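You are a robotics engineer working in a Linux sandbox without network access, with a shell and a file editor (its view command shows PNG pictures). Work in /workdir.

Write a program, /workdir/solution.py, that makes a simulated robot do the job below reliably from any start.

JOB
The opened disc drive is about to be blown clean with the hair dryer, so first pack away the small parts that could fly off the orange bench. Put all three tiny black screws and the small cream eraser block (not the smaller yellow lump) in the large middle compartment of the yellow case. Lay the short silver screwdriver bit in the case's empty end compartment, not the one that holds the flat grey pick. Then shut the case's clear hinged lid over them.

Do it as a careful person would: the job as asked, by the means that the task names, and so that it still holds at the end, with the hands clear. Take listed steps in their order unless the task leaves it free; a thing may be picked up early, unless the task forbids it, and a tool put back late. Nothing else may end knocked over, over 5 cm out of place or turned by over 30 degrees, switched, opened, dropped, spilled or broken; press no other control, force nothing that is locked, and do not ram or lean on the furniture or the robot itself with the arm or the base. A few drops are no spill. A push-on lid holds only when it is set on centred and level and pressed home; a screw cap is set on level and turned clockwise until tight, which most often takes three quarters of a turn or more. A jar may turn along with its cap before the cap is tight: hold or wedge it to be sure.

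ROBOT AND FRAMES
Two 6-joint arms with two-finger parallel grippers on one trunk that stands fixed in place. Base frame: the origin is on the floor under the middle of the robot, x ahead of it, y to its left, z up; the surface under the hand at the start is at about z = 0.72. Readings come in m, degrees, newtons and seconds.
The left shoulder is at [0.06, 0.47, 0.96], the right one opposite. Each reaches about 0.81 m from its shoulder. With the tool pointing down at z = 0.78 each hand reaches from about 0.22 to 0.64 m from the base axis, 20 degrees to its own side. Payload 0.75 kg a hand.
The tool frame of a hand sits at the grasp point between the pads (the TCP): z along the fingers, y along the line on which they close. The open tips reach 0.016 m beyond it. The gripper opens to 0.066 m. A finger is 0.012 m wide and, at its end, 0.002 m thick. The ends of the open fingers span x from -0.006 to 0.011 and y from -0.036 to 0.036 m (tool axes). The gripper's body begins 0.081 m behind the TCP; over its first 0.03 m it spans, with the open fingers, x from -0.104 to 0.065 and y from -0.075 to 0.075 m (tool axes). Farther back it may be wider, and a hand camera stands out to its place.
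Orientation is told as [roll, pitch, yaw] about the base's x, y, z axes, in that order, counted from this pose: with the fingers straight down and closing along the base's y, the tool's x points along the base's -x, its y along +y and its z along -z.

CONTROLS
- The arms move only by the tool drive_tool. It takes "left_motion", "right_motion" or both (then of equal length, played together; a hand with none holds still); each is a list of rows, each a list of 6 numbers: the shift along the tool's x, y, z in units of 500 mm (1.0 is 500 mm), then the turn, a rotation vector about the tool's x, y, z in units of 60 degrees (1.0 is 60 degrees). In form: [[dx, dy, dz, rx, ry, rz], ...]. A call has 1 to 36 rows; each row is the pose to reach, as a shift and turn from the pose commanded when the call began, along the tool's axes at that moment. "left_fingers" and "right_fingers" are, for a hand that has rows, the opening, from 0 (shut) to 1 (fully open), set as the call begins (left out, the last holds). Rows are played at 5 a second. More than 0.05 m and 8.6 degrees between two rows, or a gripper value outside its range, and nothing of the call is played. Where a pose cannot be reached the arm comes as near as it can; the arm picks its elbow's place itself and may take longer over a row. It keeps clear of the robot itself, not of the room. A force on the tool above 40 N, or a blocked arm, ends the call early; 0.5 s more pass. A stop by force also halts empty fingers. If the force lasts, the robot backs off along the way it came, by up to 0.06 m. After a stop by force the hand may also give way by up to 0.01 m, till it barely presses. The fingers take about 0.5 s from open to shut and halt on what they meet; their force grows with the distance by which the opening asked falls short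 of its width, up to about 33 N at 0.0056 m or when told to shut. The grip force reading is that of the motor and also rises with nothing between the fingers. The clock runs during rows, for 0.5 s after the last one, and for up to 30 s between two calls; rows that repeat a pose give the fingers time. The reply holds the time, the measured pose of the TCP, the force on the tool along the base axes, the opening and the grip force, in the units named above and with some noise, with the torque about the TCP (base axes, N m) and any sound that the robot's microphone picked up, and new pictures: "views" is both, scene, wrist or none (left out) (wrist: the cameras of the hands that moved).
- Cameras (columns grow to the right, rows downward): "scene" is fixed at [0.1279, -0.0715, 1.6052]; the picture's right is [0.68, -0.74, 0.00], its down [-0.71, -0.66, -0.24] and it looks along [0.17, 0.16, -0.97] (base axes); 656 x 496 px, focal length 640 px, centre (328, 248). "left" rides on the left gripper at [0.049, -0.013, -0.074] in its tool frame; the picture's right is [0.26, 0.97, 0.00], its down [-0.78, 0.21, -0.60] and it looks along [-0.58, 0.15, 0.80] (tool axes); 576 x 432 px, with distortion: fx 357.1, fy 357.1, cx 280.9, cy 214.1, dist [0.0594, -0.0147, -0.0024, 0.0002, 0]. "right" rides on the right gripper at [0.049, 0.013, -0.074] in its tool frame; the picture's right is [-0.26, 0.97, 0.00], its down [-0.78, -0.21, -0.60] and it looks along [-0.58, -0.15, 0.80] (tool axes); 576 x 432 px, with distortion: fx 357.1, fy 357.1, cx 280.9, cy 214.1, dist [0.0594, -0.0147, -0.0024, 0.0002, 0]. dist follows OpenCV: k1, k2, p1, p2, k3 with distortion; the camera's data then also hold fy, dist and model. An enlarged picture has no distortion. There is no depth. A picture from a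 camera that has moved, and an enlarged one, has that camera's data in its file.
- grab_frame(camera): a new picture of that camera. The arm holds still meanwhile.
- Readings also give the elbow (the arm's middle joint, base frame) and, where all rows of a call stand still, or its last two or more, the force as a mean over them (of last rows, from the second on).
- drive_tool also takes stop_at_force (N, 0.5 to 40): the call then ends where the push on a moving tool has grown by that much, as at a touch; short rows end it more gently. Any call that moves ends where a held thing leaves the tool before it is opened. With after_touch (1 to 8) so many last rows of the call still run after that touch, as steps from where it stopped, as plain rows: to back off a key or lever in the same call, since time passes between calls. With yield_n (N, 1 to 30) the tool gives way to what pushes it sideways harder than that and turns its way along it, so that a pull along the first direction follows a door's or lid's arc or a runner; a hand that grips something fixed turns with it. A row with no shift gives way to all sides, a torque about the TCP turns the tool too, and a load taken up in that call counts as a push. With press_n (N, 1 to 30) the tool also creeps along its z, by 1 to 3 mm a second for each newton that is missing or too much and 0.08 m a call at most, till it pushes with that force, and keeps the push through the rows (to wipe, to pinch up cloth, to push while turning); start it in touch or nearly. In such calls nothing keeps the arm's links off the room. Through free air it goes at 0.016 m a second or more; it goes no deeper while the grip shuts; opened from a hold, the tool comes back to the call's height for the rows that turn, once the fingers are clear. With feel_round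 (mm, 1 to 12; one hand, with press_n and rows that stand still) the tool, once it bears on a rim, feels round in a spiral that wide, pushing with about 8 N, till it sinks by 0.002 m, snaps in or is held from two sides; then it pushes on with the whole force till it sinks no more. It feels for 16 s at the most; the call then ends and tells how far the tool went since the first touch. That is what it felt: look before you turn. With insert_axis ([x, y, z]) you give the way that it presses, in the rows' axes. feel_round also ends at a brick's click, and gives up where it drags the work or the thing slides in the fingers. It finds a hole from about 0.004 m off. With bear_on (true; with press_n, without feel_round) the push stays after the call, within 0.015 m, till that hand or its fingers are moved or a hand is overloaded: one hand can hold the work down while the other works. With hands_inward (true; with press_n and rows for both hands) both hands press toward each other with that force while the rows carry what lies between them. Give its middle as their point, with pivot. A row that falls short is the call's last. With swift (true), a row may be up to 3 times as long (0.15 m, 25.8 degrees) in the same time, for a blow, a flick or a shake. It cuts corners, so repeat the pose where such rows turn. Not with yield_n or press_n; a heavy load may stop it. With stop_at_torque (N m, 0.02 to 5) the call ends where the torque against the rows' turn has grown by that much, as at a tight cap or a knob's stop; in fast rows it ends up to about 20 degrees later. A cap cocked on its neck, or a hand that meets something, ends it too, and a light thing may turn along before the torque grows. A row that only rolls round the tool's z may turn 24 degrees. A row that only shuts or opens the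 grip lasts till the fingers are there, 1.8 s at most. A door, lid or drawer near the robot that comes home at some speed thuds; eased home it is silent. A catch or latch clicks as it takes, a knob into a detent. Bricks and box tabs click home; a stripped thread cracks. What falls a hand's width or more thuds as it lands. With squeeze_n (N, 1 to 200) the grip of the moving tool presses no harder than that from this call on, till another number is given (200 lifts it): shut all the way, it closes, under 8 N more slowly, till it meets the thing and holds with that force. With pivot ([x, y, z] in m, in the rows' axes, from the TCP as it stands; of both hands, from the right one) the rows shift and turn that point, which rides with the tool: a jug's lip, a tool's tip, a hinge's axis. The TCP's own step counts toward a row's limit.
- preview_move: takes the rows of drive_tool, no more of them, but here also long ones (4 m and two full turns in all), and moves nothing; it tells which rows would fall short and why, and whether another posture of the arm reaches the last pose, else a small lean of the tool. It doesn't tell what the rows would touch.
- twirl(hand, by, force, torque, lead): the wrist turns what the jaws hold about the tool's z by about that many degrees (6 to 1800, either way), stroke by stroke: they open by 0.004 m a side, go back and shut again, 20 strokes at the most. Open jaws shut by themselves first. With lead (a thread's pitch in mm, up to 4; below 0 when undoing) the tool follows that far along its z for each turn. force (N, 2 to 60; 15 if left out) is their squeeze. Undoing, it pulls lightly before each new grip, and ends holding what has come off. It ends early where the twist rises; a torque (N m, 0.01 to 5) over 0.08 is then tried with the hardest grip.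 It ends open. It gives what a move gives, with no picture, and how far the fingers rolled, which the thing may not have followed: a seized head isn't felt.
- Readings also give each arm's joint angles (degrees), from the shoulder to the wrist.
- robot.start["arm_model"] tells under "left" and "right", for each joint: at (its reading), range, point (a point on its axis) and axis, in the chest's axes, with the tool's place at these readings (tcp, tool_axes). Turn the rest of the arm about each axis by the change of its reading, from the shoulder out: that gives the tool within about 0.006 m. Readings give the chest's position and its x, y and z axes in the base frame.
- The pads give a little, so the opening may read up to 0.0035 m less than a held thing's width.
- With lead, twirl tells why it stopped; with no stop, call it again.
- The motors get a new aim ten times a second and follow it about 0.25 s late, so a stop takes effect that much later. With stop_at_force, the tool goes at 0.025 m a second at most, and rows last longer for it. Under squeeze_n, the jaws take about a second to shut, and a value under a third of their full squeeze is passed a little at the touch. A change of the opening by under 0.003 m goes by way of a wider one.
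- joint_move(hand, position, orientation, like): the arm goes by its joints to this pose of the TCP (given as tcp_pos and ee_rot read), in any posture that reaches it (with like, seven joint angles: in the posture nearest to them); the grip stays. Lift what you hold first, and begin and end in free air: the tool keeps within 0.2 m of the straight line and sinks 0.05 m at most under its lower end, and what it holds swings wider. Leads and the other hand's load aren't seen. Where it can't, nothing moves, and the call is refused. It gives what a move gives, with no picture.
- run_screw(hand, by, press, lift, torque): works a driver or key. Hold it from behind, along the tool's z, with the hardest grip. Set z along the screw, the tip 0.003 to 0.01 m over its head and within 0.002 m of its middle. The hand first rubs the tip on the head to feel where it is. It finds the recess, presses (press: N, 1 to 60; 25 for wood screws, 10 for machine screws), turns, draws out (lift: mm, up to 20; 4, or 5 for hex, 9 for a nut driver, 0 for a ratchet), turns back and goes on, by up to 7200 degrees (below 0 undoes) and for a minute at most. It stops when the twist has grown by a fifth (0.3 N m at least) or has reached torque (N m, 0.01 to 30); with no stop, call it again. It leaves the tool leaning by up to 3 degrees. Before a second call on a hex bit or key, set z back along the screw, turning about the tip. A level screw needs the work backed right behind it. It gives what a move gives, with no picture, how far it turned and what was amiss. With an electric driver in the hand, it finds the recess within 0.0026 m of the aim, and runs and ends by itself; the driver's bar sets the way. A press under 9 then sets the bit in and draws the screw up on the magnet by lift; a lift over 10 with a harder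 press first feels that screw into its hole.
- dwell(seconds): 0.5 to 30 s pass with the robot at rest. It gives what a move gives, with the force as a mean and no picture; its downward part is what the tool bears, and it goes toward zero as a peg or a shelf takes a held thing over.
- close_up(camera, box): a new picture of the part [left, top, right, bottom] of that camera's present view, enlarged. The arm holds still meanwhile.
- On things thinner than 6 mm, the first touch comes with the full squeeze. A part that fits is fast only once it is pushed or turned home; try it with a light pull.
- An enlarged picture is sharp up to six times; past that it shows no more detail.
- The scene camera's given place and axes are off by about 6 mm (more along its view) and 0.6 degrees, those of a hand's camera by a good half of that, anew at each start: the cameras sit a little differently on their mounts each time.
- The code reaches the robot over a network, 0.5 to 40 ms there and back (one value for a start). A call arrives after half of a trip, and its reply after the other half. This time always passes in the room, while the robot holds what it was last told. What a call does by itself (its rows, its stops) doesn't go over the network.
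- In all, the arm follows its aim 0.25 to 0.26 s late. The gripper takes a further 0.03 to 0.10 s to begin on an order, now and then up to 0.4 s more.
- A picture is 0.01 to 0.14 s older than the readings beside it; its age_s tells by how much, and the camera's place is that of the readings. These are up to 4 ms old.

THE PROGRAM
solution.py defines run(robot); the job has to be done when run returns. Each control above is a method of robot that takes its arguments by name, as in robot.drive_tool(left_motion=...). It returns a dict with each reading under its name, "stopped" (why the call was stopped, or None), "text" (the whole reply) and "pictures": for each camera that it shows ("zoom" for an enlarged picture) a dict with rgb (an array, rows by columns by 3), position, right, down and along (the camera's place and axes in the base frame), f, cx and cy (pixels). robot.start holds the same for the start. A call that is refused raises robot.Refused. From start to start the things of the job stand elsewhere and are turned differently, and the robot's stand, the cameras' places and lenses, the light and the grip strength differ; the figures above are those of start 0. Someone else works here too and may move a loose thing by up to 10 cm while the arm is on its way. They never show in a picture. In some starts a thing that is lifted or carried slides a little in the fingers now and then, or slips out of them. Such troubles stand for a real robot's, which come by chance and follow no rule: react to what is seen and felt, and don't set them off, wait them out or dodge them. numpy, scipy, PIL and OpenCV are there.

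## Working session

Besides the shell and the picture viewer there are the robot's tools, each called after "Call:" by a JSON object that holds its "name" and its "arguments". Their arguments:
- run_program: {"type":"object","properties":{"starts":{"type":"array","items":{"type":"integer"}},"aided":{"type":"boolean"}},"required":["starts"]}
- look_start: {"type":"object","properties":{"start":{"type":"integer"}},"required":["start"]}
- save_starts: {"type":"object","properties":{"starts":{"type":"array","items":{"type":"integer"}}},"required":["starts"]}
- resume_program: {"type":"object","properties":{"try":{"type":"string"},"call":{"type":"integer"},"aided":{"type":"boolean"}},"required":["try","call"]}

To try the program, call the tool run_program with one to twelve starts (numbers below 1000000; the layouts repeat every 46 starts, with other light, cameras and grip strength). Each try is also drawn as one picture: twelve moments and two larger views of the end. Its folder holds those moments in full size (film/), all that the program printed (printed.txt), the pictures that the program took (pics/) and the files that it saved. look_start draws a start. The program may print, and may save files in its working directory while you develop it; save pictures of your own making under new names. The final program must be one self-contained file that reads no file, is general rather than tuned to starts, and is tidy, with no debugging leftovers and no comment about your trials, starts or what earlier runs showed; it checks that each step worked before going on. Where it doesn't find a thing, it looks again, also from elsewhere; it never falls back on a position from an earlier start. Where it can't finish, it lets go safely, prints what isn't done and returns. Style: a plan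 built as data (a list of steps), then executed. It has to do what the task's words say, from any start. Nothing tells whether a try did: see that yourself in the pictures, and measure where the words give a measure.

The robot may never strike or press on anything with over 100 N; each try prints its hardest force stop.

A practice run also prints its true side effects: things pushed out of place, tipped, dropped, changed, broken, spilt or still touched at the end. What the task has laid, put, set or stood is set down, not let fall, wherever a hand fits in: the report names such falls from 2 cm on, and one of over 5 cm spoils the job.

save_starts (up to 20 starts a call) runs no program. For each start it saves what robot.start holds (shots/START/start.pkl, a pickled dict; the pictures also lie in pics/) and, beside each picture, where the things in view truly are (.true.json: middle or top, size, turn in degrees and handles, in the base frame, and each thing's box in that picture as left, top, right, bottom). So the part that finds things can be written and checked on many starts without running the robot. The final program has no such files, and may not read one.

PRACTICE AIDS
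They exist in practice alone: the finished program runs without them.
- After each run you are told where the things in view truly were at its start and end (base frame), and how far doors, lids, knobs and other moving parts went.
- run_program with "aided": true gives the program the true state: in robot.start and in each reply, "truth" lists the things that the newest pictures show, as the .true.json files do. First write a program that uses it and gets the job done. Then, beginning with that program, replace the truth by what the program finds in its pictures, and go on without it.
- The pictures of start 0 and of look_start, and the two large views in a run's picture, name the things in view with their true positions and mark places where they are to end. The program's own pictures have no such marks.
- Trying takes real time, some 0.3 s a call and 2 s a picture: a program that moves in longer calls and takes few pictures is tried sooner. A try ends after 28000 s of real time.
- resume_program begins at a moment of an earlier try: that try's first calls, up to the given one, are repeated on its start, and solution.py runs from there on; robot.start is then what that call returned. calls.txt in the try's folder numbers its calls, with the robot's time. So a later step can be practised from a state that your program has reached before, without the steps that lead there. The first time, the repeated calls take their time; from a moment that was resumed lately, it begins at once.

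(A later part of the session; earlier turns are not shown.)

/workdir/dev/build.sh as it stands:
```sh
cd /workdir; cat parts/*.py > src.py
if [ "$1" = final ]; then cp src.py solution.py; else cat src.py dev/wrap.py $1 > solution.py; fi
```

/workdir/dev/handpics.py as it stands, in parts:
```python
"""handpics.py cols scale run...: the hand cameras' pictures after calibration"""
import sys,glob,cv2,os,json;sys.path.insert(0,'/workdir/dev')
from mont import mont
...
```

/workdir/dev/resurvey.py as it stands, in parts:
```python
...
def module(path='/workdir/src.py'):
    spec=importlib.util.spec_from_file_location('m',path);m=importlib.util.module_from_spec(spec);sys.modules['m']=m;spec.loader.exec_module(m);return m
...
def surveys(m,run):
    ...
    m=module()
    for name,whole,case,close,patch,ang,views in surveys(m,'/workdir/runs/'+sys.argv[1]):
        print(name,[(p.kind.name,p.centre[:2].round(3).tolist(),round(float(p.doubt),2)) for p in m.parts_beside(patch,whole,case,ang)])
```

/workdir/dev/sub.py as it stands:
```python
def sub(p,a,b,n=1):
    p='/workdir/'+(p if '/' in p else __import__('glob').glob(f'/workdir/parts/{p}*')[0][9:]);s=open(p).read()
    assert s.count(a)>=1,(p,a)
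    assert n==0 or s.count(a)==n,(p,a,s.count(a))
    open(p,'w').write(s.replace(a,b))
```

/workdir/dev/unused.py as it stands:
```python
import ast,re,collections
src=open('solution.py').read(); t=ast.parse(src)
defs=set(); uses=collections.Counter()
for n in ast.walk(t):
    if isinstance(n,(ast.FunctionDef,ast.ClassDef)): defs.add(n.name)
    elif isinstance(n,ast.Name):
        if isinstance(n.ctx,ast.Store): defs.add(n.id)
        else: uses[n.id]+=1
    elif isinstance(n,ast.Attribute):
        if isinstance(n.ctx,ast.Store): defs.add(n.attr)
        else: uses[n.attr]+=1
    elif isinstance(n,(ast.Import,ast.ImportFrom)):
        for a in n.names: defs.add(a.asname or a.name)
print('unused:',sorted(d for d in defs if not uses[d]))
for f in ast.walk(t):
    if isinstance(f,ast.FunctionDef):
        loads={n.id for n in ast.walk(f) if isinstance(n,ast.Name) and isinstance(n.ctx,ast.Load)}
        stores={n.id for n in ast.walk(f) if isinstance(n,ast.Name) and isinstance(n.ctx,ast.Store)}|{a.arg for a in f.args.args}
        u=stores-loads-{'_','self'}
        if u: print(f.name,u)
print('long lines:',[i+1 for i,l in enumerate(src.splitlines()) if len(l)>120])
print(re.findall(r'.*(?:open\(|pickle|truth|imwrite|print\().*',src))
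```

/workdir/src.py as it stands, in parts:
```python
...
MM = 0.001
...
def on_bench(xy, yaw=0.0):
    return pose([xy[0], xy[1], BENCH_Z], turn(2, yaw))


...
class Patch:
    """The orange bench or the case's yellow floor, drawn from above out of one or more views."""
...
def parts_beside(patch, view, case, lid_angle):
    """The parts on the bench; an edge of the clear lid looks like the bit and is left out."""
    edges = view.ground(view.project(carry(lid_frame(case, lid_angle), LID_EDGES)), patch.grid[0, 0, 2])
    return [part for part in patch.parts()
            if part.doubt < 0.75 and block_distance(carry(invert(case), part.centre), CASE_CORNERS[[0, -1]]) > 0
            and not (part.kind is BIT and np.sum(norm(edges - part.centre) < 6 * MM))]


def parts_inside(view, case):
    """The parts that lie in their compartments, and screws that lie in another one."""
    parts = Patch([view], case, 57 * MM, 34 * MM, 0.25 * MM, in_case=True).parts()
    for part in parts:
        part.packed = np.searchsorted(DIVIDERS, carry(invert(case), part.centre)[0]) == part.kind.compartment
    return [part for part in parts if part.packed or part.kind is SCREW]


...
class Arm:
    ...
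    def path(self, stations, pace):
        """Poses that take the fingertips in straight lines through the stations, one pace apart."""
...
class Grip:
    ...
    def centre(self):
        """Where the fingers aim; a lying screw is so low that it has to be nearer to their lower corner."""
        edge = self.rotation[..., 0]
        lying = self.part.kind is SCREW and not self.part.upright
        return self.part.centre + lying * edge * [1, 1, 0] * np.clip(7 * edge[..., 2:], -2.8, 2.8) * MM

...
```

View /workdir/view/a.png

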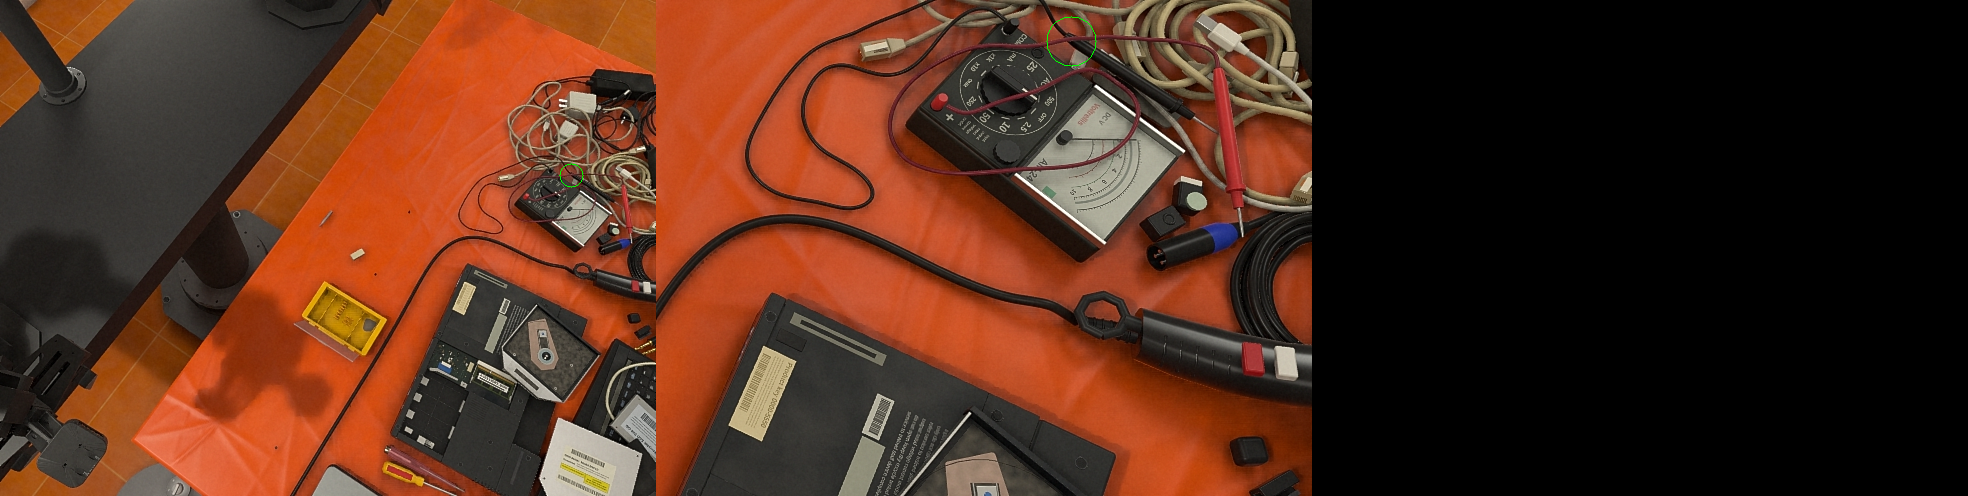

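```bash
cd /workdir && python - <<'EOF'
import sys;sys.path.insert(0,'dev')
from sub import sub
sub('30','''        labels, _ = ndimage.label(mask | ~self.clear, np.ones((3, 3)))
''','''        clear = ndimage.binary_erosion(self.clear, border_value=self.in_case)
        labels, _ = ndimage.label(mask | ~clear, np.ones((3, 3)))
''')
sub('30','700 * MM ** 2 and self.clear[cells].all()','700 * MM ** 2 and clear[cells].all()')
EOF
cat parts/*.py > src.py; diff src.py dev/solution_063.py
cat > dev/t_border.py <<'EOF'
import sys;sys.path.insert(0,'/workdir/dev')
from resurvey import *
from multiprocessing import Pool
cv2.setNumThreads(1)
old=module('/workdir/dev/solution_063.py');new=module()
def one(run):
    out=[];n=0
    try:
        for k,(name,whole,case,close,patch,ang,views) in enumerate(surveys(new,run)):
            if k>=2: break
            d=lambda ps:{(p.kind.name[0],*p.centre[:2].round(3).tolist(),round(float(p.doubt),2)) for p in ps}
            a=d(old.parts_beside(old.Patch(views,old.on_bench(old.WORK_MIDDLE),*old.WORK_HALF,0.0005),whole,case,ang)+old.parts_inside(close,case))
            b=d(new.parts_beside(patch,whole,case,ang)+new.parts_inside(close,case))
            if a!=b: out.append(('dropped',a-b,'added',b-a))
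            if k==0:
                s=''.join(sorted(x[0] for x in b))
                if s!='besss': out.append(('first',sorted((x for x in b if s.count(x[0])>(3 if x[0]=='s' else 1)),key=lambda x:x[3]),s))
    except Exception as e: out.append(repr(e))
    return os.path.basename(run),out
runs=sorted(sum((glob.glob('/workdir/runs/'+g) for g in sys.argv[1:]),[]))
with Pool(4) as P:
    for r,o in P.imap(one,runs):
        if o: print(r,*o)
print(len(runs))
EOF
nproc; time python dev/t_border.py '057*' '059*' '062*' '063*'
```

```text
460,461c460
<         clear = ndimage.binary_erosion(self.clear, border_value=self.in_case)
<         labels, _ = ndimage.label(mask | ~clear, np.ones((3, 3)))
---
>         labels, _ = ndimage.label(mask | ~self.clear, np.ones((3, 3)))
463c462
<             if (5 * MM ** 2 < len(cells[0]) * self.step ** 2 < 700 * MM ** 2 and clear[cells].all()
---
>             if (5 * MM ** 2 < len(cells[0]) * self.step ** 2 < 700 * MM ** 2 and self.clear[cells].all()
2
057_start117 ('first', [('s', 0.312, 0.155, 0.21), ('s', 0.316, -0.003, 0.22), ('s', 0.472, -0.06, 0.51), ('s', 0.305, 0.388, 0.54), ('s', 0.688, 0.026, 0.55), ('s', 0.681, 0.026, 0.67)], 'bessssss')
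057_start131 ('dropped', {('s', 0.719, 0.316, 0.46)}, 'added', set()) ('first', [('s', 0.668, -0.19, 0.16), ('s', 0.382, 0.143, 0.19), ('s', 0.326, 0.013, 0.21), ('s', 0.706, -0.009, 0.32), ('s', 0.681, 0.002, 0.55)], 'besssss') ('dropped', {('s', 0.719, 0.316, 0.47)}, 'added', set())
057_start143 ('first', [], 'bess')
057_start149 ('dropped', {('s', 0.717, 0.301, 0.74)}, 'added', set()) ('first', [('s', 0.334, 0.027, 0.23), ('s', 0.315, 0.04, 0.25), ('s', 0.553, -0.268, 0.26), ('s', 0.669, -0.214, 0.34)], 'bessss') ('dropped', {('s', 0.717, 0.301, 0.74)}, 'added', set())
059_start150 ('first', [('s', 0.308, 0.132, 0.23), ('s', 0.524, 0.144, 0.23), ('s', 0.431, -0.168, 0.27), ('s', 0.427, -0.047, 1.24)], 'bessss')
059_start151 ('first', [('s', 0.415, -0.266, 0.16), ('s', 0.322, 0.07, 0.24), ('s', 0.265, 0.178, 0.25), ('s', 0.556, -0.206, 0.33)], 'bessss')
059_start153 ('dropped', {('e', 0.281, 0.443, 0.48)}, 'added', set()) ('first', [('s', 0.616, -0.067, 0.16), ('s', 0.377, 0.058, 0.18), ('s', 0.426, -0.176, 0.21), ('s', 0.34, 0.028, 0.23), ('s', 0.342, 0.44, 0.49)], 'besssss') ('dropped', {('e', 0.281, 0.443, 0.47)}, 'added', set())
059_start154 ('first', [('s', 0.43, 0.125, 0.17), ('s', 0.442, -0.094, 0.19), ('s', 0.263, 0.063, 0.24), ('s', 0.311, 0.411, 0.72)], 'bessss') ('dropped', {('b', 0.355, -0.458, 0.31)}, 'added', set())
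059_start155 ('dropped', {('b', 0.218, 0.459, 0.48)}, 'added', set()) ('first', [('s', 0.275, 0.01, 0.17), ('s', 0.583, -0.171, 0.17), ('s', 0.291, 0.162, 0.19), ('s', 0.335, 0.355, 0.54), ('s', 0.71, -0.007, 0.62), ('s', 0.301, 0.407, 0.73)], 'bessssss') ('dropped', {('b', 0.218, 0.459, 0.48)}, 'added', set())
059_start156 ('first', [('s', 0.431, -0.189, 0.16), ('s', 0.423, 0.174, 0.19), ('s', 0.23, 0.007, 0.22), ('s', 0.546, 0.39, 0.72)], 'bessss')
059_start157 ('dropped', {('s', 0.718, 0.346, 0.46)}, 'added', set()) ('dropped', {('s', 0.719, 0.346, 0.45)}, 'added', set())
059_start158 ('first', [('s', 0.346, -0.003, 0.24), ('s', 0.612, -0.136, 0.25), ('s', 0.265, -0.015, 0.26), ('s', 0.687, 0.016, 0.33)], 'bessss')
059_start159 ('dropped', {('b', 0.376, 0.453, 0.54), ('s', 0.264, 0.459, 0.74)}, 'added', set()) ('dropped', {('s', 0.264, 0.459, 0.75), ('b', 0.376, 0.454, 0.53)}, 'added', set())
059_start161 ('first', [('s', 0.43, -0.221, 0.21), ('s', 0.254, 0.195, 0.21), ('s', 0.252, 0.068, 0.25), ('s', 0.553, -0.216, 0.3), ('s', 0.589, -0.225, 0.34), ('s', 0.605, -0.227, 0.38), ('s', 0.566, -0.23, 0.41)], 'besssssss')
062_start163 ('dropped', {('b', 0.384, 0.455, 0.64)}, 'added', set()) ('first', [('s', 0.321, 0.011, 0.22), ('s', 0.317, 0.168, 0.24), ('s', 0.477, -0.047, 0.41), ('s', 0.686, 0.04, 0.63)], 'bessss')
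062_start165 ('dropped', {('b', 0.71, 0.13, 0.57)}, 'added', set()) ('first', [('s', 0.37, -0.11, 0.19), ('s', 0.249, 0.181, 0.21), ('s', 0.382, 0.153, 0.23), ('s', 0.274, 0.432, 0.57), ('s', 0.375, 0.052, 0.65)], 'besssss') ('dropped', {('b', 0.709, 0.13, 0.58)}, 'added', set())
062_start166 ('first', [('s', 0.313, -0.24, 0.18), ('s', 0.338, 0.178, 0.2), ('s', 0.307, 0.204, 0.23), ('s', 0.564, -0.214, 0.33)], 'bessss')
062_start186 ('first', [('b', 0.363, 0.011, 0.01), ('s', 0.565, -0.096, 0.12), ('s', 0.318, 0.126, 0.16), ('s', 0.214, 0.033, 0.2), ('b', 0.655, -0.33, 0.28), ('s', 0.293, 0.384, 0.57)], 'bbessss')
062_start187 ('first', [('s', 0.376, 0.142, 0.16), ('s', 0.486, 0.021, 0.17), ('s', 0.311, 0.038, 0.17), ('s', 0.694, 0.107, 0.57), ('s', 0.687, 0.109, 0.66)], 'besssss')
062_start347 ('dropped', {('b', 0.376, 0.454, 0.51)}, 'added', set()) ('first', [('s', 0.309, 0.002, 0.23), ('s', 0.304, 0.161, 0.23), ('s', 0.465, -0.055, 0.28), ('s', 0.187, -0.008, 0.37), ('s', 0.701, 0.036, 0.38), ('s', 0.68, 0.033, 0.41), ('s', 0.297, 0.394, 0.46), ('s', 0.262, 0.446, 0.74)], 'bessssssss') ('dropped', {('b', 0.376, 0.454, 0.52)}, 'added', set())
063_start167 ('first', [('s', 0.248, 0.087, 0.18), ('s', 0.341, -0.064, 0.18), ('s', 0.624, -0.259, 0.19), ('s', 0.555, -0.011, 1.28)], 'bessss') ('dropped', {('s', 0.718, 0.346, 0.52)}, 'added', set())
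063_start169 ('first', [('b', 0.348, 0.125, 0.03), ('b', 0.554, -0.37, 0.12), ('s', 0.43, -0.119, 0.15), ('s', 0.335, 0.163, 0.16), ('s', 0.286, -0.054, 0.2), ('s', 0.334, 0.122, 0.39), ('s', 0.306, 0.388, 0.55)], 'bbesssss')
063_start170 ('dropped', {('b', 0.227, -0.449, 0.09)}, 'added', set()) ('first', [('s', 0.442, -0.317, 0.19), ('s', 0.277, -0.007, 0.2), ('s', 0.414, 0.151, 0.22), ('s', 0.572, -0.231, 0.44)], 'bessss') ('dropped', {('b', 0.227, -0.449, 0.09)}, 'added', set())
063_start172 ('first', [('b', 0.274, 0.065, 0.03), ('s', 0.5, -0.112, 0.13), ('s', 0.344, 0.081, 0.14), ('s', 0.289, -0.011, 0.15), ('b', 0.645, -0.343, 0.48), ('b', 0.557, -0.376, 0.68), ('s', 0.69, 0.036, 0.72)], 'bbbessss')
063_start174 ('first', [('b', 0.385, -0.077, 0.04), ('b', 0.646, -0.327, 0.34)], 'bbesss')
063_start175 ('dropped', {('s', 0.718, 0.434, 0.11)}, 'added', set()) ('first', [('s', 0.478, 0.181, 0.15), ('s', 0.487, 0.033, 0.22), ('s', 0.502, -0.316, 0.27), ('s', 0.659, -0.218, 0.34)], 'bessss') ('dropped', {('s', 0.718, 0.434, 0.1)}, 'added', set())
063_start176 ('dropped', {('b', 0.251, 0.457, 0.13), ('b', 0.362, -0.451, 0.18)}, 'added', set()) ('dropped', {('b', 0.362, -0.451, 0.18)}, 'added', set())
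063_start177 ('first', [('s', 0.689, -0.183, 0.16), ('s', 0.349, 0.018, 0.19), ('s', 0.404, 0.147, 0.19), ('s', 0.347, 0.359, 0.58)], 'bessss')
063_start178 ('first', [('s', 0.304, 0.152, 0.23), ('s', 0.378, 0.068, 0.24), ('s', 0.525, -0.228, 0.3), ('s', 0.651, -0.207, 0.34)], 'bessss') ('dropped', {('b', 0.182, -0.42, 0.29)}, 'added', set())
41
real	3m13.962s
user	5m34.618s
sys	0m37.657s
```

```bash
cd /workdir && bash dev/build.sh final && python dev/unused.py && cp -r parts dev/parts_064
```

```text
unused: ['_', '__init__', 'run']
long lines: []
['            print(f"Could not {step.what} at this attempt: {trouble}.")', '            print("Not done: " + "; ".join(left.what for left in PLAN[number:]) + ".")', '    print("The screws, the eraser and the bit are packed and the lid is shut.")']
```

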